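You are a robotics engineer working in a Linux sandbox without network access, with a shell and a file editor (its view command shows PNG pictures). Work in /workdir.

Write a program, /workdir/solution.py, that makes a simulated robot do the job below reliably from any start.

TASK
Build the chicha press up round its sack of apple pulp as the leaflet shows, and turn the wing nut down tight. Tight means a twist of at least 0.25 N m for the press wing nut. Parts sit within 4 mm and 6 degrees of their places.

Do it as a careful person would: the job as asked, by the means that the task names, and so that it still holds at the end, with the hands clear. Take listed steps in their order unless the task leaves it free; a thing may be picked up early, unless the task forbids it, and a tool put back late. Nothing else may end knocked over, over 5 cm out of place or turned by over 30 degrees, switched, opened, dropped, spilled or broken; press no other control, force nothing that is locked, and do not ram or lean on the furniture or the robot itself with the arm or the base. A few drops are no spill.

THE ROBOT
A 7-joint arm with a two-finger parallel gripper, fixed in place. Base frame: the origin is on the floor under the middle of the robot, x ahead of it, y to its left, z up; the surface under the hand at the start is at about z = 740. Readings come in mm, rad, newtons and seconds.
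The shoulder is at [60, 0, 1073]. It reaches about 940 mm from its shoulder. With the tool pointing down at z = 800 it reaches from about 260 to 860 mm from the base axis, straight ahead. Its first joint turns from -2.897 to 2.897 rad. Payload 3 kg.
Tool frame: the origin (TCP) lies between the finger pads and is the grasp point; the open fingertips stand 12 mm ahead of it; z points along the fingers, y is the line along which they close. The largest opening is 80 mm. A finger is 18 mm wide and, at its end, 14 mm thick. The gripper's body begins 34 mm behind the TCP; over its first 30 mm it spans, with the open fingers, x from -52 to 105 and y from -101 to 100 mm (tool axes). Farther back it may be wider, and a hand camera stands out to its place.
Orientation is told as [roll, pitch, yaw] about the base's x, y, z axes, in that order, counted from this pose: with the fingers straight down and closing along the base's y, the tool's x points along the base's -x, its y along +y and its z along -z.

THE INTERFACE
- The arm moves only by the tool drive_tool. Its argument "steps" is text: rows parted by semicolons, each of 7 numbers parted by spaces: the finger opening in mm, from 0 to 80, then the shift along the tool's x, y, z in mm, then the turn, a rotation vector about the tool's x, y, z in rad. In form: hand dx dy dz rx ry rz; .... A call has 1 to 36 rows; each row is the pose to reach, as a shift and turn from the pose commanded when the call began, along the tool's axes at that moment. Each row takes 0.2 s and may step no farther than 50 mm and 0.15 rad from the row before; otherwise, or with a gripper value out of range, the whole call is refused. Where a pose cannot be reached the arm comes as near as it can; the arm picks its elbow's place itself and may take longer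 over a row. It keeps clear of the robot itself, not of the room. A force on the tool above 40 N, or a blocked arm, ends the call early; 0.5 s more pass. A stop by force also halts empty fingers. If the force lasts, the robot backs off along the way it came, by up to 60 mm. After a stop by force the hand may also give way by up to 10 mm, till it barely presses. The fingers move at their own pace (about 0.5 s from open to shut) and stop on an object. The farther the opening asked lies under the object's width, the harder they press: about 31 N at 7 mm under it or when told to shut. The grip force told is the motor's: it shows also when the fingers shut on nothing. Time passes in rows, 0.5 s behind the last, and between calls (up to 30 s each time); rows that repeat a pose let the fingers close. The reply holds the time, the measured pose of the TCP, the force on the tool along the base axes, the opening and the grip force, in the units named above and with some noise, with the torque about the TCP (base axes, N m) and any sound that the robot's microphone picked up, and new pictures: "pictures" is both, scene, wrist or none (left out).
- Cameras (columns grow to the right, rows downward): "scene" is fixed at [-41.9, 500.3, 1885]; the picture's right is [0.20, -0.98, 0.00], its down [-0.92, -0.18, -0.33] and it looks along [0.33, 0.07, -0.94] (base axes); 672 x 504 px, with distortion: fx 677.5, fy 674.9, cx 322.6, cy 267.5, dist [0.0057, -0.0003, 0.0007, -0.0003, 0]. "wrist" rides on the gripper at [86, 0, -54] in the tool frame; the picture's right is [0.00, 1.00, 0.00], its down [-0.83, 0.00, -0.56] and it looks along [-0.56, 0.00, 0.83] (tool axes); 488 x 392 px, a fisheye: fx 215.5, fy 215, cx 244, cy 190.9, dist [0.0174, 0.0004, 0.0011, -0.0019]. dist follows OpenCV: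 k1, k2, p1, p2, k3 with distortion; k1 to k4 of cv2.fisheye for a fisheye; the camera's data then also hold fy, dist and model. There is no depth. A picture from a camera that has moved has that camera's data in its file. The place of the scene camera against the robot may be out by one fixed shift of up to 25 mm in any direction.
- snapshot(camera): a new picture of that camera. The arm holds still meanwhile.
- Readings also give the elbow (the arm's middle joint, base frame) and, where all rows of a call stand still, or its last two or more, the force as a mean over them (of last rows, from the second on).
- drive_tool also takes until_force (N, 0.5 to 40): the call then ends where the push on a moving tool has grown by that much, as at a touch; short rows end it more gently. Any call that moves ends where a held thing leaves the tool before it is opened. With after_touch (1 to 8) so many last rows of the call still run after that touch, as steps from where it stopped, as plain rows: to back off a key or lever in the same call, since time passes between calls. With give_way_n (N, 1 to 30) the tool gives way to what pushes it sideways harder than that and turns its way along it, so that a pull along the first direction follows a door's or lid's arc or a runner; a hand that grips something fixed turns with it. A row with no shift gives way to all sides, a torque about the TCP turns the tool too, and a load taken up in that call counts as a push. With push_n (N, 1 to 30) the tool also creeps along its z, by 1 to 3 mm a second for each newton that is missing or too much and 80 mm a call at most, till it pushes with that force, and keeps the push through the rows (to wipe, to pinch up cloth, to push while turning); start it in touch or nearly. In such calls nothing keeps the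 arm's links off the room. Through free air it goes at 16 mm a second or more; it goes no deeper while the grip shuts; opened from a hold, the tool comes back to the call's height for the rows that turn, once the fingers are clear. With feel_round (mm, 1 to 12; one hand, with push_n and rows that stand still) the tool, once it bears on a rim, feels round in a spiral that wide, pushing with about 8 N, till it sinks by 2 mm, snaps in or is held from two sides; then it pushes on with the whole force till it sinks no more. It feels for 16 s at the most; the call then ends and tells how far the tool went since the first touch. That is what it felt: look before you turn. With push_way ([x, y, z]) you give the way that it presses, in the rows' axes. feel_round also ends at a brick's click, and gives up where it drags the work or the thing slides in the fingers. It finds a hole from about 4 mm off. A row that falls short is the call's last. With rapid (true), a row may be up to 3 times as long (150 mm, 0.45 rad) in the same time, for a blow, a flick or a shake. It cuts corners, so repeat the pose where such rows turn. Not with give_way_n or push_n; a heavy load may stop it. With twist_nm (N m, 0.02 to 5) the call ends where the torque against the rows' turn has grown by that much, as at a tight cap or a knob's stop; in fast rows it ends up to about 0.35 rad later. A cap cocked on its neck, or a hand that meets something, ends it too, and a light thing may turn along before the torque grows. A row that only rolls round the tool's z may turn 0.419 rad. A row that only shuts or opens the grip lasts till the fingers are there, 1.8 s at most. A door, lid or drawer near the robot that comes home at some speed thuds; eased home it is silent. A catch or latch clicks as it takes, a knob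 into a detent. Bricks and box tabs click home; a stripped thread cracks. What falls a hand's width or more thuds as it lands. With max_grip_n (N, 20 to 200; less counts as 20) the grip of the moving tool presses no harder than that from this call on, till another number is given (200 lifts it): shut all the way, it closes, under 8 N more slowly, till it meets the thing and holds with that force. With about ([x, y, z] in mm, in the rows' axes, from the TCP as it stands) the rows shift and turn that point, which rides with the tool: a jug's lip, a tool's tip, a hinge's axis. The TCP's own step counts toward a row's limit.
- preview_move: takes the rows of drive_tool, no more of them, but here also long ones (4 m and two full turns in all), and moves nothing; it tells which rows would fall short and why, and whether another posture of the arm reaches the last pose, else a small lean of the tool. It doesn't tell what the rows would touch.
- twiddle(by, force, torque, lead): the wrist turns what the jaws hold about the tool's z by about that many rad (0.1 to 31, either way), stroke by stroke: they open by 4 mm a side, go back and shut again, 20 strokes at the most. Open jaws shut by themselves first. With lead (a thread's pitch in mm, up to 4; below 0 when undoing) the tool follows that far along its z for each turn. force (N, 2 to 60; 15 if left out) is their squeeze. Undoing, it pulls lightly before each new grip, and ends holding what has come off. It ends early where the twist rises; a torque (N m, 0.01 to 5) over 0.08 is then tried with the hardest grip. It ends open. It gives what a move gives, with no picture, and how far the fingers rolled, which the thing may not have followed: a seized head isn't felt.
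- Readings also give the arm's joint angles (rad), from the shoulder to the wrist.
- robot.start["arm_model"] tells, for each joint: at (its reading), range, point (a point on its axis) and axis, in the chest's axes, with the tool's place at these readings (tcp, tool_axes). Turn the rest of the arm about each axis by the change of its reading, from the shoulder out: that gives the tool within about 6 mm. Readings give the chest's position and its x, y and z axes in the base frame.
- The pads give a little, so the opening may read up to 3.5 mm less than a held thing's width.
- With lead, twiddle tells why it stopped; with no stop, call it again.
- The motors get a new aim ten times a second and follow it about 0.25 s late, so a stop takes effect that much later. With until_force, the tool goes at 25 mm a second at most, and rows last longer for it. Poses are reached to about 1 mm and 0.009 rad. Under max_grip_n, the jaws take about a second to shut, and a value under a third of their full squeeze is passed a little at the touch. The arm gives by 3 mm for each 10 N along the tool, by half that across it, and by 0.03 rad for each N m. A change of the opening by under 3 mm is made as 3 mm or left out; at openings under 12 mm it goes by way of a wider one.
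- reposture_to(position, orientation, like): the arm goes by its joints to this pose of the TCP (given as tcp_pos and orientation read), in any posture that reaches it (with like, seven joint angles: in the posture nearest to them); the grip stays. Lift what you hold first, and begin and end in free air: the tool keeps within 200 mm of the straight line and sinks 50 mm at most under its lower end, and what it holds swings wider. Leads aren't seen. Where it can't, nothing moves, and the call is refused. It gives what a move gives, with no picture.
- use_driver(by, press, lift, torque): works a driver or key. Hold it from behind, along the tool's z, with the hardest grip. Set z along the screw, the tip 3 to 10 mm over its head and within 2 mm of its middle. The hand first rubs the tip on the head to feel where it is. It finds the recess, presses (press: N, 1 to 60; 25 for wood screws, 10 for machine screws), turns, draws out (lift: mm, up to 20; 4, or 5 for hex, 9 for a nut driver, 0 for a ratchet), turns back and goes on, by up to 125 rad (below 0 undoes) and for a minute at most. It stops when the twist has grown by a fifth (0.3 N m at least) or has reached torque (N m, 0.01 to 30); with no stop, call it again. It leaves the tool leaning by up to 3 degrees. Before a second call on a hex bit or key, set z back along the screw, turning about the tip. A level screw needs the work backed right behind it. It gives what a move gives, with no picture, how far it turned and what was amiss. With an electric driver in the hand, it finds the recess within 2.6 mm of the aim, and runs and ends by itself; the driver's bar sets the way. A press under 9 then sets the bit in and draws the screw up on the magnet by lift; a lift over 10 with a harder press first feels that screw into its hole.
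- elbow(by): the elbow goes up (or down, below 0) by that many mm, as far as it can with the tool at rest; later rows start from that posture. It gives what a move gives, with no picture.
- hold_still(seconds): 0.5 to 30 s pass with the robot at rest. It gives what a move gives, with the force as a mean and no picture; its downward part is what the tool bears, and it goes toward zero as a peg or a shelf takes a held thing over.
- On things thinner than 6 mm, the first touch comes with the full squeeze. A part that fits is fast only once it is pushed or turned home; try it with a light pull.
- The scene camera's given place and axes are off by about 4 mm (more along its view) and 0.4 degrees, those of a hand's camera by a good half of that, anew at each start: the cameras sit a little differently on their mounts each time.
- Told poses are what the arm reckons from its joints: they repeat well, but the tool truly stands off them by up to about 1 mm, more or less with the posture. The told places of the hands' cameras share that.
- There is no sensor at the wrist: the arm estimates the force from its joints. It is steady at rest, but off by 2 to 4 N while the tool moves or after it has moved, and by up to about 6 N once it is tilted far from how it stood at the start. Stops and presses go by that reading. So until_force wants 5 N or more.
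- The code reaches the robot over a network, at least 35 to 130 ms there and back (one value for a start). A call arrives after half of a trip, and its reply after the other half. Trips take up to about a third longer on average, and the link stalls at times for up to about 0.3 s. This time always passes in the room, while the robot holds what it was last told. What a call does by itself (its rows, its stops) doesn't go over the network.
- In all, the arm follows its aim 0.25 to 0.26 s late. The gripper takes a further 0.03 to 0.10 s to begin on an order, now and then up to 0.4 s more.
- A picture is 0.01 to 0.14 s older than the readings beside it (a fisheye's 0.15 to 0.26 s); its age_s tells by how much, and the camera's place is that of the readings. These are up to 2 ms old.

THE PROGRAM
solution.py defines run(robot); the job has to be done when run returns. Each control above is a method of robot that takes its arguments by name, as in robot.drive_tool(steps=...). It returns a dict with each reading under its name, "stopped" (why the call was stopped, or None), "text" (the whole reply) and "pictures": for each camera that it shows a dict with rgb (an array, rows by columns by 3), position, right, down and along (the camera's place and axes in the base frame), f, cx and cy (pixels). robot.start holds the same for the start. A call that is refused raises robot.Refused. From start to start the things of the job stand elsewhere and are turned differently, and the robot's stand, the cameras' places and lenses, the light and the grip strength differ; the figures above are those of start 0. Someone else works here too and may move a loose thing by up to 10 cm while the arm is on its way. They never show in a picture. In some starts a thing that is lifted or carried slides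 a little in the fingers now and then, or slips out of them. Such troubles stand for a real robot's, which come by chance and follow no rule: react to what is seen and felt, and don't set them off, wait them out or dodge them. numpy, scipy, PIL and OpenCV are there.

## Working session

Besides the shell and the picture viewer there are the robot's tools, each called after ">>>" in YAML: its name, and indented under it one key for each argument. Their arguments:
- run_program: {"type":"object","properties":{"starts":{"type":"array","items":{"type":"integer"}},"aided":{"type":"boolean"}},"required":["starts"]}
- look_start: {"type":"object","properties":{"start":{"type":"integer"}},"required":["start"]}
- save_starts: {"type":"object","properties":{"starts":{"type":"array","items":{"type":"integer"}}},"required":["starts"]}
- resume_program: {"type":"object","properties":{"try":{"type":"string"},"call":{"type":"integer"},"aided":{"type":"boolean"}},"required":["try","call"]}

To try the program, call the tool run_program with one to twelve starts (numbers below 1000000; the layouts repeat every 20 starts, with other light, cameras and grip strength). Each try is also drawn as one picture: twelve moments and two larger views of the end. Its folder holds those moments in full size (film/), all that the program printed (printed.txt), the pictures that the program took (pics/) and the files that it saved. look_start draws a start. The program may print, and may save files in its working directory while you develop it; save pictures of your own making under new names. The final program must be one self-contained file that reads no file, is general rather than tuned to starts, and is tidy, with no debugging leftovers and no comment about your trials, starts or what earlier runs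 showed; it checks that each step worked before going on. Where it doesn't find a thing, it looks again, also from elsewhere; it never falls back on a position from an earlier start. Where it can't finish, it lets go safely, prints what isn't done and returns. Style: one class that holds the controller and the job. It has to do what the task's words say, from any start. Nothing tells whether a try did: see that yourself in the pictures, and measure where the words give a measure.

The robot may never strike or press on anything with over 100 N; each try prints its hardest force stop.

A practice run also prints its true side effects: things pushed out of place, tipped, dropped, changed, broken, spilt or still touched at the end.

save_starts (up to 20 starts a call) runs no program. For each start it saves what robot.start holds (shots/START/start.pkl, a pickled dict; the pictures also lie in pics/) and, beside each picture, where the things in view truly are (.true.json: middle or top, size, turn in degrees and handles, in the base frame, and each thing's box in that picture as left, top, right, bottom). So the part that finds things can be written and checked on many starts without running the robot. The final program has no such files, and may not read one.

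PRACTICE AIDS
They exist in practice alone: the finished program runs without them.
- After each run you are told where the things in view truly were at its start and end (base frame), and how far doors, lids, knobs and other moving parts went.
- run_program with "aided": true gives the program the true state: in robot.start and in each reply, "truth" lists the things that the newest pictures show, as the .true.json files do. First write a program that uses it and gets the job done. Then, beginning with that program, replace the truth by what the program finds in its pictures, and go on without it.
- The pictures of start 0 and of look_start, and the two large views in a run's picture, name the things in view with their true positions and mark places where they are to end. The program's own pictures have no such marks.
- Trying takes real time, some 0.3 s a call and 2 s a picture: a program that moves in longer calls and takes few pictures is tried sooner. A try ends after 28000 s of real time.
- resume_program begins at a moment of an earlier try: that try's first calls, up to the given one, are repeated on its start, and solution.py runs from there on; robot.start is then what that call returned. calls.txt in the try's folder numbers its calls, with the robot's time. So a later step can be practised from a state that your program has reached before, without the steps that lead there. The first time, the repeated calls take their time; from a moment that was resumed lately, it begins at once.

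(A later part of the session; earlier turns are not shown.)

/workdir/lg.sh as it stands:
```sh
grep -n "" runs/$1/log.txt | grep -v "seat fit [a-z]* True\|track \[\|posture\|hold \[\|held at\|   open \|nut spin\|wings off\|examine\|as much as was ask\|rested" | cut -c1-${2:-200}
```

View /workdir/v/a.png

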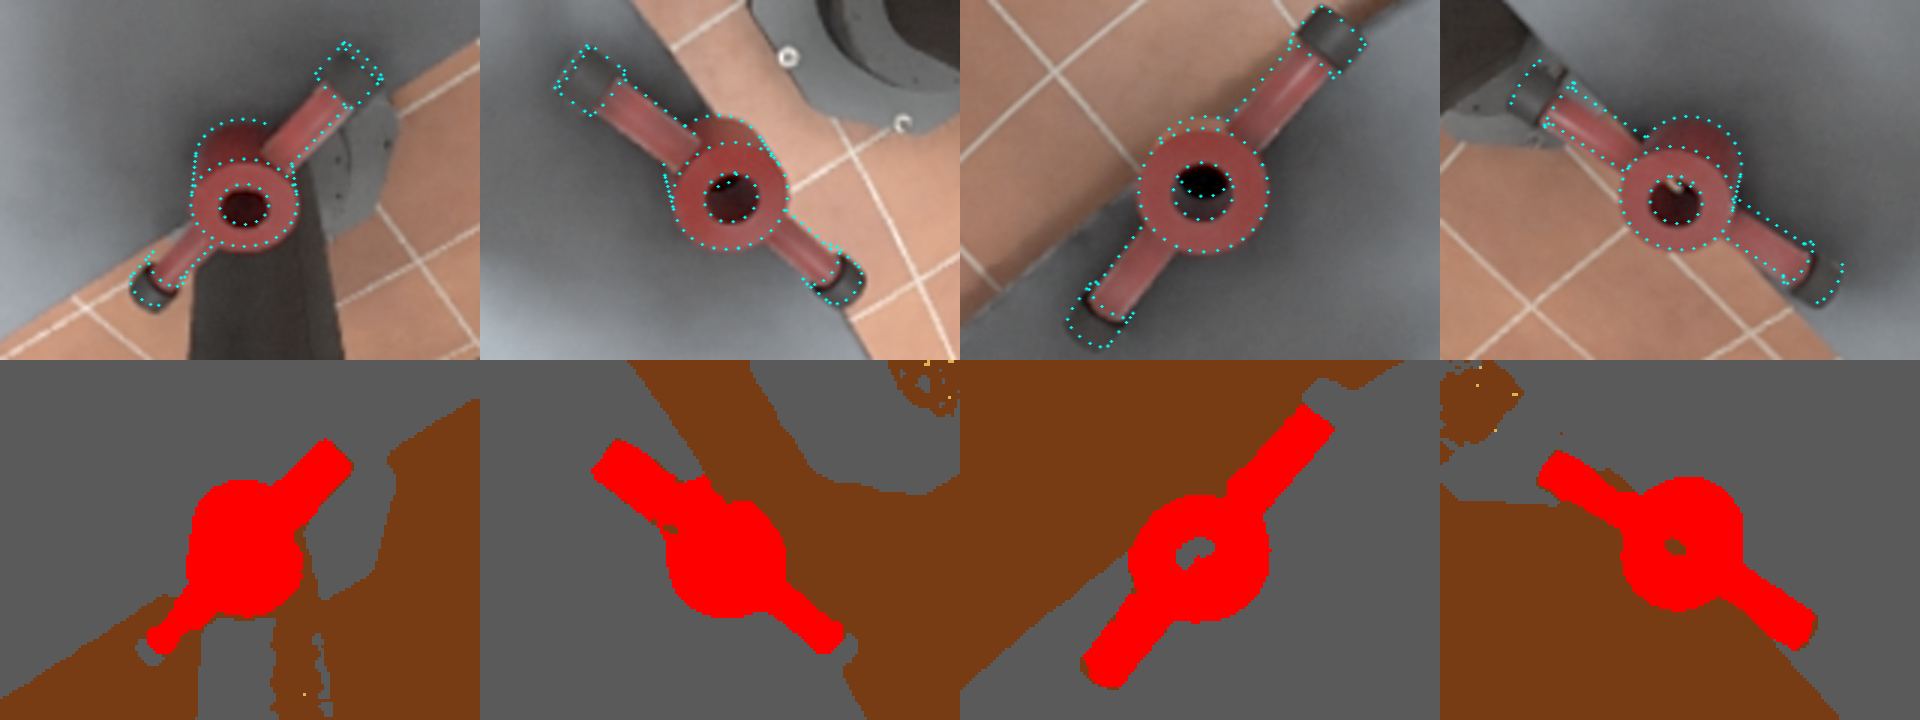

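```bash
cd /workdir && bash lg.sh 031_start135 230 | grep -v "  nut \|   put True\|centre .* 1 off\|survey press\|torque grew" | head -130
```

```text
3:press [480.4 320.1 740. ] 180.0 mount [ 0.6  3.3 -6.6] call 33
4: inspect [598.9 633.1 797.5] before: missing  | low [('stave', 0.58, array([599., 633., 798.])), ('stave', 0.58, array([286., 677., 798.])), ('stave', 0.58, array([506., 559., 798.])), ('stave', 0.5, array([377., 401., 798.])), 
7:   -> missing  | low [('stave', 0.58, array([286., 677., 798.])), ('stave', 0.58, array([506., 559., 798.])), ('stave', 0.5, array([377., 401., 798.])), ('plate', 0.56, array([293., -32., 755.]))] call 42
8: inspect [286.  677.  797.5] before: missing  | low [('stave', 0.58, array([286., 677., 798.])), ('stave', 0.58, array([506., 559., 798.])), ('stave', 0.5, array([377., 401., 798.])), ('plate', 0.56, array([293., -32., 755.]))]
11:   -> missing stave:1 | low [('stave', 0.58, array([506., 559., 798.])), ('plate', 0.56, array([293., -32., 755.]))] call 50
12:   UNKNOWN stave (array([375., 401., 797.]), 'press frame', array([105.4, -80.8,  57. ]), 110.0, 0)
13: inspect [506.4 559.1 797.5] before: missing stave:1 | low [('stave', 0.58, array([506., 559., 798.])), ('plate', 0.56, array([293., -32., 755.]))]
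16:   -> missing stave:1 | low [('plate', 0.56, array([293., -32., 755.]))] call 58
17:   UNKNOWN stave (array([375., 401., 797.]), 'press frame', array([105.4, -80.8,  57. ]), 110.0, 0)
18: inspect [292.5 -31.6 755.5] before: missing stave:1 | low [('plate', 0.56, array([293., -32., 755.]))]
23:   -> missing plate:1 | low [('stave', 0.56, array([281., -31., 752.]))] call 66
24:   UNKNOWN stave (array([375., 401., 797.]), 'press frame', array([105.4, -80.8,  57. ]), 110.0, 0)
25:   UNKNOWN plate (array([292., -32., 755.]), 'press frame', array([188.1, 352.3,  15. ]), -79.0, 0)
26: inspect [481.2 521.3 775.6] before: missing plate:1 | low [('stave', 0.56, array([281., -31., 752.]))]
27:   straight [-2.6 -1.   2.4 -0.   0.4  0.  -0.2] -> [-0.  0.  0.  0. -0. -0.  0.] calls 6 secs 9.3 
28:   straight [-0.7  0.2  0.8 -0.  -0.7  0.1  0.4] -> [-0.1  0.   0.1 -0.  -0.   0.   0. ] calls 2 secs 2.9 
29:   -> missing plate:1 | low [('stave', 0.56, array([281., -31., 752.]))] call 84
30:   UNKNOWN stave (array([375., 401., 797.]), 'press frame', array([105.4, -80.8,  57. ]), 110.0, 0)
31:   UNKNOWN plate (array([292., -32., 755.]), 'press frame', array([188.1, 352.3,  15. ]), -79.0, 0)
32: inspect [376.1 599.2 777.2] before: missing plate:1 | low [('stave', 0.56, array([281., -31., 752.]))]
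34:   -> missing plate:1 | low [('stave', 0.56, array([281., -31., 752.]))] call 92
35:   UNKNOWN stave (array([375., 401., 797.]), 'press frame', array([105.4, -80.8,  57. ]), 110.0, 0)
36:   UNKNOWN plate (array([292., -32., 755.]), 'press frame', array([188.1, 352.3,  15. ]), -79.0, 0)
37: inspect [305.3 -24.9 759.7] before: missing plate:1 | low [('stave', 0.56, array([281., -31., 752.]))]
42:   -> missing plate:1 | low [('stave', 0.56, array([279., -31., 750.]))] call 100
43:   UNKNOWN stave (array([375., 401., 797.]), 'press frame', array([105.4, -80.8,  57. ]), 110.0, 0)
44:   UNKNOWN plate (array([292., -32., 755.]), 'press frame', array([188.1, 352.3,  15. ]), -79.0, 0)
45: inspect [366.7 165.5 763. ] before: missing plate:1 | low [('stave', 0.56, array([279., -31., 750.]))]
46:   straight [ 1.4 -0.9 -1.5 -0.1 -1.2  0.6  0.8] -> [ 0. -0. -0. -0. -0.  0.  0.] calls 4 secs 7.0 
47:   -> missing plate:1 | low [('stave', 0.56, array([279., -31., 750.]))] call 116
48:   UNKNOWN stave (array([375., 401., 797.]), 'press frame', array([105.4, -80.8,  57. ]), 110.0, 0)
49:   UNKNOWN plate (array([292., -32., 755.]), 'press frame', array([188.1, 352.3,  15. ]), -79.0, 0)
50: inspect [600.2  90.1 770. ] before: missing plate:1 | low [('stave', 0.56, array([279., -31., 750.]))]
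53:   -> missing plate:1 | low [('stave', 0.56, array([279., -31., 750.]))] call 124
54:   UNKNOWN stave (array([375., 401., 797.]), 'press frame', array([105.4, -80.8,  57. ]), 110.0, 0)
55:   UNKNOWN plate (array([292., -32., 755.]), 'press frame', array([188.1, 352.3,  15. ]), -79.0, 0)
56: inspect [290.4 320.3 770. ] before: missing plate:1 | low [('stave', 0.56, array([279., -31., 750.]))]
61:   -> missing plate:1 | low [('stave', 0.56, array([279., -31., 750.]))] call 134
62:   UNKNOWN stave (array([375., 401., 797.]), 'press frame', array([105.4, -80.8,  57. ]), 110.0, 0)
63:   UNKNOWN plate (array([292., -32., 755.]), 'press frame', array([188.1, 352.3,  15. ]), -79.0, 0)
64: inspect [600.7 750.1 770. ] before: missing plate:1 | low [('stave', 0.56, array([279., -31., 750.]))]
69:   -> missing plate:1 | low [('stave', 0.56, array([279., -31., 750.]))] call 142
70:   UNKNOWN stave (array([375., 401., 797.]), 'press frame', array([105.4, -80.8,  57. ]), 110.0, 0)
71:   UNKNOWN plate (array([292., -32., 755.]), 'press frame', array([188.1, 352.3,  15. ]), -79.0, 0)
72:scanned, missing plate:1 | low [('stave', 0.56, array([279., -31., 750.]))] call 142 cpu 92
74:   straight [-2.7 -1.4  2.5 -0.   0.4  0.1 -0.2] -> [-0.1  0.   0.1  0.  -0.1  0.   0. ] calls 7 secs 10.8 
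76:PICK stave [647.3 257.3 797.5]  cost 1.7 w32 open 45 tilt 22/22 drop 0 call 150 t 361.6 cpu 94
77:   straight [ 0.5  0.1 -0.6 -0.   0.3  0.1 -0.2] -> [-0. -0.  0. -0.  0.  0. -0.] calls 2 secs 2.7 
88:   seated, calls 1  true [('stave', array([-0.8, -0.5, -0.5]), -162.0, 0)]
89:PICK stave [281.3 328.7 797.5]  cost 5.6 w32 open 45 tilt 15/15 drop 13 call 174 t 406.8 cpu 99
99:   seated, calls 1  true [('stave', array([-0. , -0.5, -0.5]), -18.0, 0)]
100:PICK stave [506.1 558.7 797.5]  cost 5.1 w32 open 45 tilt 8/8 drop 13 call 194 t 440.3 cpu 104
105:   straight [-0.7  0.2  0.9 -0.  -0.5  0.1  0.3] -> [-0. -0.  0.  0. -0.  0.  0.] calls 2 secs 2.9 held
111:   seated, calls 1  true [('stave', array([ 0.2, -0.4, -0.5]), -55.0, 0)]
112:PICK stave [619.2 526.2 797.5]  cost 5.1 w32 open 45 tilt 8/8 drop 13 call 217 t 476.7 cpu 110
122:   seated, calls 1  true [('stave', array([ 0.1, -0.1, -0.5]), 90.0, 0)]
123:PICK stave [598.5 632.3 797.5]  cost 8.3 w11 open 24 tilt 45/45 drop 0 call 237 t 510.7 cpu 112
135:   seated, calls 1  true [('stave', array([ 0.3, -0.8, -0.5]), 54.0, 0)]
136:PICK stave [282.3 608.1 797.5]  cost 5.1 w32 open 45 tilt 8/8 drop 13 call 255 t 542.4 cpu 116
146:   seated, calls 1  true [('stave', array([-0. , -0.5, -0.5]), 54.0, 0)]
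147:PICK stave [611.7 679.3 797.5]  cost 13.6 w11 open 24 tilt 45/45 drop 0 call 273 t 574.4 cpu 117
167:   seat fit stave False [ 0.1  1.6 -0.2] [2.7 1.1 2.8] edges 0.05  true []
171:   -> press: open 11 missing plate:1 | low [('stave', 0.56, array([279., -31., 750.])), ('stave', 0.77, array([419., 437., 753.]))] call 315
172:   UNKNOWN stave (array([313., 331., 745.]), 'press frame', array([167.4, -10.8,   5. ]), 160.0, 90)
173:   UNKNOWN plate (array([292., -32., 755.]), 'press frame', array([188.1, 352.3,  15. ]), -79.0, 0)
174:  !! check_seats a stave does not sit in its place | call 315
175:  !! check_seats a stave does not sit in its place | call 315
176:RECOVER held False 79.7 at [477.5 319.  994.9] call 315
185:   -> press: open 11 missing  | low [('stave', 0.56, array([279., -31., 750.])), ('stave', 0.77, array([419., 437., 753.])), ('plate', 0.42, array([319., 311., 754.]))] call 326
186:   UNKNOWN stave (array([313., 331., 745.]), 'press frame', array([167.4, -10.8,   5. ]), 160.0, 90)
187:   UNKNOWN plate (array([292., -32., 755.]), 'press frame', array([188.1, 352.3,  15. ]), -79.0, 0)
188: inspect [477.5 319.  770. ] before: missing  | low [('stave', 0.56, array([279., -31., 750.])), ('stave', 0.77, array([419., 437., 753.])), ('plate', 0.42, array([319., 311., 754.]))]
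189:   -> missing  | low [('stave', 0.56, array([279., -31., 750.])), ('stave', 0.77, array([419., 437., 753.])), ('plate', 0.42, array([319., 311., 754.]))] call 334
190:   UNKNOWN stave (array([313., 331., 745.]), 'press frame', array([167.4, -10.8,   5. ]), 160.0, 90)
191:   UNKNOWN plate (array([292., -32., 755.]), 'press frame', array([188.1, 352.3,  15. ]), -79.0, 0)
192:PICK stave [352.  705.5 797.5]  cost 5.1 w32 open 45 tilt 8/8 drop 13 call 334 t 708.3 cpu 157
202:   seated, calls 1  true [('stave', array([ 0.1, -0.2, -0.5]), 90.0, 0)]
203:PICK stave [286.  677.  797.5]  cost 5.1 w32 open 45 tilt 8/8 drop 13 call 353 t 741.6 cpu 160
213:   seated, calls 1  true [('stave', array([ 0. , -0.8, -0.5]), 126.0, 0)]
214:PICK stave [418.6 437.2 753.2] park cost 7.5 w32 open 45 tilt 18/0 drop 0 call 371 t 771.0 cpu 164
218:  !! pick the fingers did not close on the stave | call 380
219:RECOVER held False 44.7 at [380.7 434.2 766.7] call 380
230:   -> press: open 9 missing  | low [('stave', 0.56, array([279., -31., 750.])), ('stave', 0.77, array([418., 438., 752.])), ('plate', 0.42, array([319., 311., 754.]))] call 391
231:   UNKNOWN stave (array([313., 331., 745.]), 'press frame', array([167.4, -10.8,   5. ]), 160.0, 90)
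232:   UNKNOWN plate (array([292., -32., 755.]), 'press frame', array([188.1, 352.3,  15. ]), -79.0, 0)
233: inspect [380.7 434.2 770. ] before: missing  | low [('stave', 0.56, array([279., -31., 750.])), ('stave', 0.77, array([418., 438., 752.])), ('plate', 0.42, array([319., 311., 754.]))]
234:   -> missing plate:1 | low [('stave', 0.56, array([279., -31., 750.])), ('stave', 0.89, array([409., 436., 752.]))] call 403
235:   UNKNOWN stave (array([313., 331., 745.]), 'press frame', array([167.4, -10.8,   5. ]), 160.0, 90)
236:   UNKNOWN plate (array([292., -32., 755.]), 'press frame', array([188.1, 352.3,  15. ]), -79.0, 0)
237:PICK stave [279.4 -30.9 749.9]  cost 15.8 w32 open 39 tilt 44/45 drop 8 call 403 t 826.1 cpu 178
239:  !! track the stave is not where it was | call 405
240:  !! pick the stave is not where it was | call 405
241:RECOVER held False 38.9 at [285.7 -90.  839.1] call 405
243:   straight [ 0.7 -0.1 -0.6 -0.  -0.5  0.1  0.4] -> [-0. -0. -0. -0. -0.  0.  0.] calls 2 secs 2.7 
245: inspect [285.7 -90.  770. ] before: missing stave:1 plate:1 | low [('stave', 0.89, array([409., 436., 752.]))]
246:   -> missing plate:1 | low [('stave', 0.89, array([409., 436., 752.])), ('stave', 0.53, array([280., -31., 750.]))] call 417
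247:   UNKNOWN stave (array([313., 331., 745.]), 'press frame', array([167.4, -10.8,   5. ]), 160.0, 90)
248:   UNKNOWN plate (array([292., -32., 755.]), 'press frame', array([188.1, 352.3,  15. ]), -79.0, 0)
249:PICK stave [279.6 -31.4 749.9] park cost 6.7 w32 open 58 tilt 45/45 drop 0 call 417 t 870.8 cpu 194
250:  !! track the stave is not where it was | call 422
251:  !! pick the stave is not where it was | call 422
252:RECOVER held False 58.0 at [282.2 -59.3 837.8] call 422
253: inspect [282.2 -59.3 770. ] before: missing stave:1 plate:1 | low [('stave', 0.89, array([409., 436., 752.]))]
254:   -> missing plate:1 | low [('stave', 0.89, array([409., 436., 752.])), ('stave', 0.59, array([281., -32., 751.]))] call 431
255:   UNKNOWN stave (array([313., 331., 745.]), 'press frame', array([167.4, -10.8,   5. ]), 160.0, 90)
256:   UNKNOWN plate (array([292., -32., 755.]), 'press frame', array([188.1, 352.3,  15. ]), -79.0, 0)
257:PICK stave [280.6 -32.  750.9]  cost 16.0 w32 open 39 tilt 45/45 drop 8 call 431 t 917.1 cpu 204
258:  !! track the stave is not where it was | call 436
259:  !! pick the stave is not where it was | call 436
260:RECOVER held False 38.8 at [284.7 -92.3 840.6] call 436
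261: inspect [284.7 -92.3 770. ] before: missing stave:1 plate:1 | low [('stave', 0.89, array([409., 436., 752.]))]
262:   -> missing plate:1 | low [('stave', 0.89, array([409., 436., 752.])), ('stave', 0.53, array([281., -32., 751.]))] call 445
263:   UNKNOWN stave (array([313., 331., 745.]), 'press frame', array([167.4, -10.8,   5. ]), 160.0, 90)
264:   UNKNOWN plate (array([292., -32., 755.]), 'press frame', array([188.1, 352.3,  15. ]), -79.0, 0)
265:PICK stave [280.9 -32.4 751.1]  cost 17.3 w32 open 45 tilt 46/45 drop 15 call 445 t 957.8 cpu 212
266:  !! track the stave is not where it was | call 450
267:  !! pick the stave is not where it was | call 450
268:RECOVER held False 44.5 at [281.8 -82.6 842. ] call 450
269: inspect [281.8 -82.6 770. ] before: missing stave:1 plate:1 | low [('stave', 0.89, array([409., 436., 752.]))]
271:   -> missing plate:1 | low [('stave', 0.89, array([409., 436., 752.])), ('stave', 0.54, array([282., -33., 752.]))] call 459
272:   UNKNOWN stave (array([313., 331., 745.]), 'press frame', array([167.4, -10.8,   5. ]), 160.0, 90)
273:   UNKNOWN plate (array([292., -32., 755.]), 'press frame', array([188.1, 352.3,  15. ]), -79.0, 0)
274:PICK stave [282.  -33.  752.3]  cost 15.2 w32 open 45 tilt 45/45 drop 8 call 459 t 997.5 cpu 221
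275:  !! track the stave is not where it was | call 464
276:  !! pick the stave is not where it was | call 464
277:RECOVER held False 44.5 at [286.5 -93.1 841.8] call 464
278: inspect [286.5 -93.1 770. ] before: missing stave:1 plate:1 | low [('stave', 0.89, array([409., 436., 752.]))]
281:   -> missing  | low [('stave', 0.89, array([409., 436., 752.])), ('stave', 0.52, array([278., -31., 744.]))] call 473
282:   UNKNOWN stave (array([313., 331., 745.]), 'press frame', array([167.4, -10.8,   5. ]), 160.0, 90)
283:SHOVE stave [408.6 436.3 752.2] [-110.    0.    0.] tilt 29 cost 3.3 call 473 cpu 241
```

```bash
cd /workdir && bash lg.sh 031_start129 200 | grep -v "  nut \|   put True\|centre .* 1 off\|survey press\|torque grew\|straight\|seated, calls" | head -90
```

```text
4:press [ 320.1 -530.   740. ] 90.0 mount [ 2.4  0.6 -0.7] call 33
5: inspect [ 376.4 -401.   762.9] before: missing stave:1 | low []
6:   -> missing  | low [('stave', 0.78, array([ 354., -404.,  785.]))] call 46
7:scanned, missing  | low [('stave', 0.78, array([ 354., -404.,  785.]))] call 46 cpu 54
8:PICK stave [ 443.1 -456.3  797.5]  cost 1.1 w32 open 45 tilt 8/8 drop 0 call 46 t 112.3 cpu 56
20:PICK stave [ 464.1 -531.1  797.5]  cost 5.6 w32 open 45 tilt 15/15 drop 13 call 69 t 159.0 cpu 62
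31:PICK stave [ 436.1 -660.2  797.5]  cost 5.1 w32 open 45 tilt 8/8 drop 13 call 88 t 192.8 cpu 66
43:PICK stave [ 439.  -352.4  797.5]  cost 5.1 w32 open 45 tilt 8/8 drop 13 call 109 t 226.9 cpu 71
54:PICK stave [ 373.8 -309.   797.5]  cost 5.1 w32 open 45 tilt 8/8 drop 13 call 132 t 272.0 cpu 76
57:     call 142 drive_tool stopped in row 4: the held thing left the tool; the commanded pose is  [] F [-0.4, 1.5, -0.7]
58:  !! pick the stave did not get through (stopped in row 4: the held thing left the tool; the commanded pose is now the measured one) | call 142
59:RECOVER held True 0.0 at [ 374.1 -307.5  905.9] call 142
60: inspect [ 374.1 -307.5  770. ] before: missing stave:1 | low [('stave', 0.78, array([ 354., -404.,  785.]))]
61:   -> missing  | low [('stave', 0.78, array([ 354., -404.,  785.])), ('stave', 0.8, array([ 363., -313.,  753.]))] call 151
62:PICK stave [ 555.3 -339.2  797.5]  cost 5.1 w32 open 45 tilt 8/8 drop 13 call 151 t 312.3 cpu 86
65:     call 162 drive_tool stopped in row 4: the held thing left the tool; the commanded pose is  [] F [0.4, 0.4, -0.1]
66:  !! pick the stave did not get through (stopped in row 4: the held thing left the tool; the commanded pose is now the measured one) | call 162
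67:RECOVER held True 0.0 at [ 555.3 -337.9  906. ] call 162
68:     call 163 drive_tool None ['heard: thud, thud'] F [0.5, -0.3, 1.1]
69: inspect [ 555.3 -337.9  770. ] before: missing stave:1 | low [('stave', 0.78, array([ 354., -404.,  785.])), ('stave', 0.8, array([ 363., -313.,  753.]))]
71:   -> missing stave:1 | low [('stave', 0.78, array([ 354., -404.,  785.])), ('stave', 0.8, array([ 363., -313.,  753.]))] call 171
72:   UNKNOWN stave (array([ 779., -534.,   26.]), 'press frame', array([  -3.8, -458.9, -714. ]), -101.0, 90)
79: inspect [ 513.2 -435.4  778. ] before: missing stave:1 | low [('stave', 0.78, array([ 354., -404.,  785.])), ('stave', 0.8, array([ 363., -313.,  753.]))]
80:   -> missing stave:1 | low [('stave', 0.78, array([ 354., -404.,  785.])), ('stave', 0.8, array([ 363., -313.,  753.]))] call 209
81:   UNKNOWN stave (array([ 779., -534.,   26.]), 'press frame', array([  -3.8, -458.9, -714. ]), -101.0, 90)
82: inspect [ 391.6 -372.9  765.3] before: missing stave:1 | low [('stave', 0.78, array([ 354., -404.,  785.])), ('stave', 0.8, array([ 363., -313.,  753.]))]
83:   -> missing stave:1 | low [('stave', 0.8, array([ 363., -313.,  753.])), ('stave', 0.81, array([ 356., -408.,  784.]))] call 221
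84:   UNKNOWN stave (array([ 779., -534.,   26.]), 'press frame', array([  -3.8, -458.9, -714. ]), -101.0, 90)
85: inspect [ 495.  -557.7  768. ] before: missing stave:1 | low [('stave', 0.8, array([ 363., -313.,  753.])), ('stave', 0.81, array([ 356., -408.,  784.]))]
89:   -> missing stave:1 | low [('stave', 0.8, array([ 363., -313.,  753.])), ('stave', 0.81, array([ 356., -408.,  784.]))] call 236
90:   UNKNOWN stave (array([ 779., -534.,   26.]), 'press frame', array([  -3.8, -458.9, -714. ]), -101.0, 90)
91: inspect [-109.9 -649.9  770. ] before: missing stave:1 | low [('stave', 0.8, array([ 363., -313.,  753.])), ('stave', 0.81, array([ 356., -408.,  784.]))]
92:   -> missing stave:1 | low [('stave', 0.8, array([ 363., -313.,  753.])), ('stave', 0.81, array([ 356., -408.,  784.]))] call 244
93:   UNKNOWN stave (array([ 779., -534.,   26.]), 'press frame', array([  -3.8, -458.9, -714. ]), -101.0, 90)
94: inspect [ 550.1 -650.1  770. ] before: missing stave:1 | low [('stave', 0.8, array([ 363., -313.,  753.])), ('stave', 0.81, array([ 356., -408.,  784.]))]
96:   -> missing stave:1 | low [('stave', 0.8, array([ 363., -313.,  753.])), ('stave', 0.81, array([ 356., -408.,  784.]))] call 252
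97:   UNKNOWN stave (array([ 779., -534.,   26.]), 'press frame', array([  -3.8, -458.9, -714. ]), -101.0, 90)
98: inspect [ 550.2 -380.1  770. ] before: missing stave:1 | low [('stave', 0.8, array([ 363., -313.,  753.])), ('stave', 0.81, array([ 356., -408.,  784.]))]
100:   -> missing stave:1 | low [('stave', 0.8, array([ 363., -313.,  753.])), ('stave', 0.81, array([ 356., -408.,  784.]))] call 260
101:   UNKNOWN stave (array([ 779., -534.,   26.]), 'press frame', array([  -3.8, -458.9, -714. ]), -101.0, 90)
102:scanned, missing stave:1 | low [('stave', 0.8, array([ 363., -313.,  753.])), ('stave', 0.81, array([ 356., -408.,  784.]))] call 260 cpu 134
111:   -> press: open 13 missing stave:1 | low [('stave', 0.8, array([ 363., -313.,  753.])), ('stave', 0.81, array([ 356., -408.,  784.]))] call 270
112:   UNKNOWN stave (array([ 779., -534.,   26.]), 'press frame', array([  -3.8, -458.9, -714. ]), -101.0, 90)
113:PICK stave [ 640.3 -682.4  797.5]  cost 10.4 w11 open 24 tilt 45/45 drop 0 call 270 t 589.2 cpu 144
129: inspect [ 518.9 -424.4  777.2] before: missing stave:1 | low [('stave', 0.8, array([ 363., -313.,  753.])), ('stave', 0.81, array([ 356., -408.,  784.]))]
131:   -> missing stave:1 | low [('stave', 0.8, array([ 363., -313.,  753.])), ('stave', 0.81, array([ 356., -408.,  784.]))] call 317
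132:   UNKNOWN stave (array([ 779., -534.,   26.]), 'press frame', array([  -3.8, -458.9, -714. ]), -101.0, 90)
133: inspect [ 364.1 -359.   759.2] before: missing stave:1 | low [('stave', 0.8, array([ 363., -313.,  753.])), ('stave', 0.81, array([ 356., -408.,  784.]))]
135:   -> missing stave:1 | low [('stave', 0.69, array([ 364., -312.,  754.])), ('stave', 0.81, array([ 355., -408.,  784.]))] call 332
136:   UNKNOWN stave (array([ 779., -534.,   26.]), 'press frame', array([  -3.8, -458.9, -714. ]), -101.0, 90)
137: inspect [ 584.1 -561.2  780. ] before: missing stave:1 | low [('stave', 0.69, array([ 364., -312.,  754.])), ('stave', 0.81, array([ 355., -408.,  784.]))]
138:   -> missing stave:1 | low [('stave', 0.69, array([ 364., -312.,  754.])), ('stave', 0.81, array([ 355., -408.,  784.]))] call 340
139:   UNKNOWN stave (array([ 779., -534.,   26.]), 'press frame', array([  -3.8, -458.9, -714. ]), -101.0, 90)
140: inspect [-109.8 -399.9  770. ] before: missing stave:1 | low [('stave', 0.69, array([ 364., -312.,  754.])), ('stave', 0.81, array([ 355., -408.,  784.]))]
141:   -> missing stave:1 | low [('stave', 0.69, array([ 364., -312.,  754.])), ('stave', 0.81, array([ 355., -408.,  784.]))] call 348
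142:   UNKNOWN stave (array([ 779., -534.,   26.]), 'press frame', array([  -3.8, -458.9, -714. ]), -101.0, 90)
143: inspect [ 550.2 -380.1  770. ] before: missing stave:1 | low [('stave', 0.69, array([ 364., -312.,  754.])), ('stave', 0.81, array([ 355., -408.,  784.]))]
147:   -> missing stave:1 | low [('stave', 0.69, array([ 364., -312.,  754.])), ('stave', 0.81, array([ 355., -408.,  784.]))] call 356
148:   UNKNOWN stave (array([ 779., -534.,   26.]), 'press frame', array([  -3.8, -458.9, -714. ]), -101.0, 90)
149: inspect [  90.1 -649.9  770. ] before: missing stave:1 | low [('stave', 0.69, array([ 364., -312.,  754.])), ('stave', 0.81, array([ 355., -408.,  784.]))]
153:   -> missing stave:1 | low [('stave', 0.69, array([ 364., -312.,  754.])), ('stave', 0.81, array([ 355., -408.,  784.]))] call 364
154:   UNKNOWN stave (array([ 779., -534.,   26.]), 'press frame', array([  -3.8, -458.9, -714. ]), -101.0, 90)
155:scanned, missing stave:1 | low [('stave', 0.69, array([ 364., -312.,  754.])), ('stave', 0.81, array([ 355., -408.,  784.]))] call 364 cpu 181
168:   -> press: open 12 missing stave:1 | low [('stave', 0.69, array([ 364., -312.,  754.])), ('stave', 0.81, array([ 355., -408.,  784.]))] call 374
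169:   UNKNOWN stave (array([ 779., -534.,   26.]), 'press frame', array([  -3.8, -458.9, -714. ]), -101.0, 90)
170:PICK stave [ 691.5 -569.6  797.5]  cost 8.0 w32 open 45 tilt 30/30 drop 11 call 374 t 823.3 cpu 189
182: inspect [ 522.3 -433.9  779.7] before: missing stave:1 | low [('stave', 0.69, array([ 364., -312.,  754.])), ('stave', 0.81, array([ 355., -408.,  784.]))]
184:   -> missing stave:1 | low [('stave', 0.69, array([ 364., -312.,  754.])), ('stave', 0.81, array([ 355., -408.,  784.]))] call 428
185:   UNKNOWN stave (array([ 779., -534.,   26.]), 'press frame', array([  -3.8, -458.9, -714. ]), -101.0, 90)
186: inspect [ 394.8 -366.5  762.5] before: missing stave:1 | low [('stave', 0.69, array([ 364., -312.,  754.])), ('stave', 0.81, array([ 355., -408.,  784.]))]
188:   -> missing stave:1 | low [('stave', 0.69, array([ 364., -312.,  753.])), ('stave', 0.81, array([ 355., -408.,  785.]))] call 443
189:   UNKNOWN stave (array([ 779., -534.,   26.]), 'press frame', array([  -3.8, -458.9, -714. ]), -101.0, 90)
190: inspect [ 617.1 -423.1  780. ] before: missing stave:1 | low [('stave', 0.69, array([ 364., -312.,  753.])), ('stave', 0.81, array([ 355., -408.,  785.]))]
191:   -> missing stave:1 | low [('stave', 0.69, array([ 364., -312.,  753.])), ('stave', 0.81, array([ 355., -408.,  785.]))] call 451
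192:   UNKNOWN stave (array([ 779., -534.,   26.]), 'press frame', array([  -3.8, -458.9, -714. ]), -101.0, 90)
193: inspect [ 524.1 -634.   748. ] before: missing stave:1 | low [('stave', 0.69, array([ 364., -312.,  753.])), ('stave', 0.81, array([ 355., -408.,  785.]))]
194:   -> missing stave:1 | low [('stave', 0.69, array([ 364., -312.,  753.])), ('stave', 0.81, array([ 355., -408.,  785.]))] call 461
195:   UNKNOWN stave (array([ 779., -534.,   26.]), 'press frame', array([  -3.8, -458.9, -714. ]), -101.0, 90)
196: inspect [ 320.2 -340.   770. ] before: missing stave:1 | low [('stave', 0.69, array([ 364., -312.,  753.])), ('stave', 0.81, array([ 355., -408.,  785.]))]
197:   -> missing stave:1 | low [('stave', 0.75, array([ 363., -312.,  753.])), ('stave', 0.81, array([ 355., -408.,  785.]))] call 471
198:   UNKNOWN stave (array([ 779., -534.,   26.]), 'press frame', array([  -3.8, -458.9, -714. ]), -101.0, 90)
199: inspect [ 550.1 -650.1  770. ] before: missing stave:1 | low [('stave', 0.75, array([ 363., -312.,  753.])), ('stave', 0.81, array([ 355., -408.,  785.]))]
202:   -> missing stave:1 | low [('stave', 0.75, array([ 363., -312.,  753.])), ('stave', 0.81, array([ 355., -408.,  785.]))] call 479
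203:   UNKNOWN stave (array([ 779., -534.,   26.]), 'press frame', array([  -3.8, -458.9, -714. ]), -101.0, 90)
204: inspect [ 550.2 -380.1  770. ] before: missing stave:1 | low [('stave', 0.75, array([ 363., -312.,  753.])), ('stave', 0.81, array([ 355., -408.,  785.]))]
208:   -> missing stave:1 | low [('stave', 0.75, array([ 363., -312.,  753.])), ('stave', 0.81, array([ 355., -408.,  785.]))] call 487
209:   UNKNOWN stave (array([ 779., -534.,   26.]), 'press frame', array([  -3.8, -458.9, -714. ]), -101.0, 90)
210:scanned, missing stave:1 | low [('stave', 0.75, array([ 363., -312.,  753.])), ('stave', 0.81, array([ 355., -408.,  785.]))] call 487 cpu 236
223:   -> press: open 11 missing stave:1 | low [('stave', 0.75, array([ 363., -312.,  753.])), ('stave', 0.81, array([ 355., -408.,  785.]))] call 497
224:   UNKNOWN stave (array([ 779., -534.,   26.]), 'press frame', array([  -3.8, -458.9, -714. ]), -101.0, 90)
```

```bash
cd /workdir && sed -n '147,172p;283,420p' runs/031_start135/log.txt | cut -c1-210 | grep -v "UNKNOWN\|seat fit stave True" | head -120
```

```text
PICK stave [611.7 679.3 797.5]  cost 13.6 w11 open 24 tilt 45/45 drop 0 call 273 t 574.4 cpu 117
   track [-0.  -1.1  0. ] [-0.  -0.   1.2] rate 0.69  true [('stave', array([ 0.4,  1.8, -0.5]), 96.0, 0)]
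   track [0.  0.3 0. ] [ 0.   0.  -0.6] rate 0.80  true [('stave', array([ 0.3,  1.5, -0.5]), 96.0, 0)]
   hold [-0.8  0.1  0.1] [-0.2 -0.3  0.1] rate 0.68 call 283  true [('stave', array([0.4, 1.9, 1.3]), 96.0, 1)]
   held at 10.2 joints [0.7 1.1 0.3 1.  0.6 0.7 1.8]
   hold [ 0.2 -0.   0.9] [ 0.2  0.2 -0.1] rate 0.53 call 287  true [('stave', array([-0.3, -1.7, -3.4]), -90.0, 0)]
   hold [0.3 0.4 1.1] [  0.7 -15.1  -2.2] rate 0.39 call 289  true [('stave', array([  1.7, -18.3,  -1.5]), -90.0, 0)]
     call 291 drive_tool stopped in row 6: the force on the tool changed by as much as was aske [] F [1.0, -3.0, -1.1]
   hold [ 2.5 -0.   0.8] [-0.1 -1.6  0. ] rate 0.57 call 293  true [('stave', array([  0.1, -18. ,   2.4]), -92.0, 16)]
     call 296 drive_tool stopped in row 4: the force on the tool changed by as much as was aske [] F [0.9, 1.3, -0.3]
   hold [ 0.9  0.  -0.3] [-0.  -0.9  0. ] rate 0.59 call 298  true [('stave', array([  0.5, -20.2,   2.1]), -92.0, 18)]
     call 301 drive_tool stopped in row 6: the force on the tool changed by as much as was aske [] F [3.6, -0.4, 0.8]
   open 16 at [418.9 334.9 923.1] F [3.6, -0.4, 0.8] call 301
   put True call 303  true []
 survey press 304
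   examine [('stave', 7, False)] 315
   seat fit stave False [ 0.1  1.6 -0.2] [2.7 1.1 2.8] edges 0.05  true []
   examine [('stave', 6, False)] 315
   -> press: open 11 missing plate:1 | low [('stave', 0.56, array([279., -31., 750.])), ('stave', 0.77, array([419., 437., 753.]))] call 315
SHOVE stave [408.6 436.3 752.2] [-110.    0.    0.] tilt 29 cost 3.3 call 473 cpu 241
   straight [-0.8  0.2  0.9 -0.  -0.3  0.2  0.2] -> [-0.  -0.   0.1  0.   0.  -0.  -0. ] calls 3 secs 3.8 
   track [-0.8  0.5 -2.6] [ 2.5  0.1 -0.1] rate 0.90  true [('stave', array([1.2, 0.2, 0.4]), 135.0, 90)]
 inspect [297.8 436.8 749.6] before: missing stave:1 | low [('stave', 0.52, array([278., -31., 744.]))]
   -> missing  | low [('stave', 0.52, array([278., -31., 744.]))] call 492
SHOVE stave [402.9 440.2 745.5] [-110.     1.1    0. ] tilt 22 cost 3.2 call 492 cpu 257
   track [-0.5  0.1  0. ] [ 0.   0.  -0.1] rate 0.75  true [('stave', array([-0.5, -0.3, -0.5]), 134.0, 90)]
 inspect [292.5 441.4 745.5] before: missing stave:1 | low [('stave', 0.52, array([278., -31., 744.]))]
   -> missing  | low [('stave', 0.52, array([278., -31., 744.]))] call 510
PICK stave [313.8 331.2 745.5] park cost 6.1 w32 open 45 tilt 15/15 drop 0 call 510 t 1155.8 cpu 263
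   straight [ 0.4 -0.  -0.5  0.  -0.2 -0.   0.2] -> [ 0.2 -0.  -0.2  0.   0.1  0.  -0.1] calls 2 secs 2.2 
   (posture) [ 0.8  0.  -0.5 -0.1  1.4  0.2 -1.1] 514
   track [-0.   1.4  0. ] [-0.   0.  -0.1] rate 0.84  true [('stave', array([-0.8, -1.6, -0.5]), 160.0, 90)]
   track [0.1 0.3 0. ] [-0. -0.  0.] rate 0.74  true [('stave', array([-0.9, -1.9, -0.5]), 160.0, 90)]
   hold [-0.9  0.  -1.5] [ 0.1  0.1 -0.2] rate 0.53 call 521  true [('stave', array([-0.8, -1.8, -1. ]), 161.0, 90)]
   held at 31.1 joints [ 1.5  0.2 -0.4  2.7  1.7  0.1 -1.8]
   hold [-0.5  0.  -0.6] [-0.2  0.8 -0.1] rate 0.69 call 524  true [('stave', array([ 2.3,  0.1, -1.4]), -82.0, 90)]
     call 527 drive_tool stopped in row 8: the force on the tool changed by as much as was aske [] F [-0.7, 1.9, 0.6]
   open 37 at [716.1  86.8 757. ] F [-0.7, 1.9, 0.6] call 527
   put True call 529  true [('stave', array([ 3.6, -0.1, -0.5]), -83.0, 90)]
PICK stave [660.4  80.1 745.5] park cost 21.2 w32 open 45 tilt 30/60 drop 0 call 529 t 1194.9 cpu 268
   track [1.8 0.2 0. ] [ 0.   0.  -0.3] rate 0.82  true [('stave', array([ 1.9, -0.4, -0.5]), -83.0, 90)]
   track [0. 0. 0.] [ 0.  0. -0.] rate 0.68  true [('stave', array([ 1.9, -0.4, -0.5]), -83.0, 90)]
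   hold [-1.2 -0.  -1.6] [ 0.3 -0.1 -0.4] rate 0.51 call 539  true [('stave', array([ 1.2, -0.4, -0.9]), -82.0, 90)]
   held at 31.1 joints [ 0.4  1.  -0.4  1.3  0.3  1.5 -3.3]
   straight [-0.9  0.2  0.9  0.7  0.3  0.1 -0.4] -> [-0.7  0.1  0.7  0.6 -0.1 -0.1  0.1] calls 3 secs 2.9 held
   (posture) [-0.7  0.   0.7  0.6 -0.1 -0.1  0.2] 544
   hold [-9.1 -0.   4. ] [-0.2  0.9 -0. ] rate 0.70 call 545  true [('stave', array([ 1.8,  1.8, -6. ]), -44.0, 180)]
     call 548 drive_tool stopped in row 3: the force on the tool changed by as much as was aske [] F [2.3, 2.1, -1.0]
   hold [-8.   0.   4.6] [-0.3 -2.1 -0. ] rate 0.73 call 550  true [('stave', array([ 2.1,  1.8, -5.5]), -43.0, 177)]
     call 553 drive_tool stopped in row 9: the force on the tool changed by as much as was aske [] F [2.5, 3.5, 1.6]
   hold [-0.4  0.   0.5] [-0.3 -0.1 -0.1] rate 0.74 call 555  true [('stave', array([ 1.6,  1.7, -5.1]), -43.0, 179)]
     call 557 drive_tool stopped in row 5: the force on the tool changed by as much as was aske [] F [2.4, 3.2, -0.7]
   hold [-0.5  0.   0.4] [-0.  -0.4 -0.2] rate 0.71 call 559  true [('stave', array([ 1.6,  2.2, -4.6]), -43.0, 179)]
     call 561 drive_tool stopped in row 4: the force on the tool changed by as much as was aske [] F [2.1, 1.1, 0.4]
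   hold [-0.4  0.   0.4] [-0.4 -0.2  0. ] rate 0.73 call 563  true [('stave', array([ 0.6,  1.8, -3.8]), -43.0, 179)]
     call 565 drive_tool stopped in row 5: the force on the tool changed by as much as was aske [] F [2.9, 2.0, -1.6]
   open 37 at [654.6  74.3 849.9] F [2.9, 2.0, -1.6] call 565
   put True call 567  true [('stave', array([ 0.6,  3.9, -0.5]), -43.0, 180)]
  !! travel the arm did not get to its goal (None) | call 568
  !! rest_arm the arm did not get to its goal (None) | call 568
RECOVER held False 37.1 at [ 655.9   73.2 1049.4] call 568
  !! travel the arm did not get to its goal (None) | call 570
  !! rest_arm the arm did not get to its goal (None) | call 570
  !! recover the arm did not get to its goal (None) | call 570
  !! recover the arm did not get to its goal (None) | call 570
RECOVER held False 37.1 at [ 650.3   75.  1053.1] call 570
  !! travel the arm did not get to its goal (None) | call 572
  !! rest_arm the arm did not get to its goal (None) | call 572
  !! recover the arm did not get to its goal (None) | call 572
  !! recover the arm did not get to its goal (None) | call 572
RECOVER held False 37.1 at [ 645.6   75.2 1056.5] call 572
  !! travel the arm did not get to its goal (None) | call 574
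  !! rest_arm the arm did not get to its goal (None) | call 574
  !! recover the arm did not get to its goal (None) | call 574
  !! recover the arm did not get to its goal (None) | call 574
RECOVER held False 37.1 at [ 643.    75.6 1061.9] call 574
  !! travel the arm did not get to its goal (None) | call 576
  !! rest_arm the arm did not get to its goal (None) | call 576
  !! recover the arm did not get to its goal (None) | call 576
  !! recover the arm did not get to its goal (None) | call 576
RECOVER held False 37.1 at [ 641.1   76.7 1066.2] call 576
  !! travel the arm did not get to its goal (None) | call 578
  !! rest_arm the arm did not get to its goal (None) | call 578
  !! recover the arm did not get to its goal (None) | call 578
  !! recover the arm did not get to its goal (None) | call 578
RECOVER held False 37.1 at [ 638.2   76.7 1070.9] call 578
  !! travel the arm did not get to its goal (None) | call 580
  !! rest_arm the arm did not get to its goal (None) | call 580
  !! recover the arm did not get to its goal (None) | call 580
  !! recover the arm did not get to its goal (None) | call 580
RECOVER held False 37.1 at [ 635.9   76.1 1075.6] call 580
  !! travel the arm did not get to its goal (None) | call 582
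  !! rest_arm the arm did not get to its goal (None) | call 582
  !! recover the arm did not get to its goal (None) | call 582
  !! recover the arm did not get to its goal (None) | call 582
RECOVER held False 37.1 at [ 634.1   76.  1080.6] call 582
  !! travel the arm did not get to its goal (None) | call 584
  !! rest_arm the arm did not get to its goal (None) | call 584
  !! recover the arm did not get to its goal (None) | call 584
  !! recover the arm did not get to its goal (None) | call 584
END 584 1259.4 cpu 270
```

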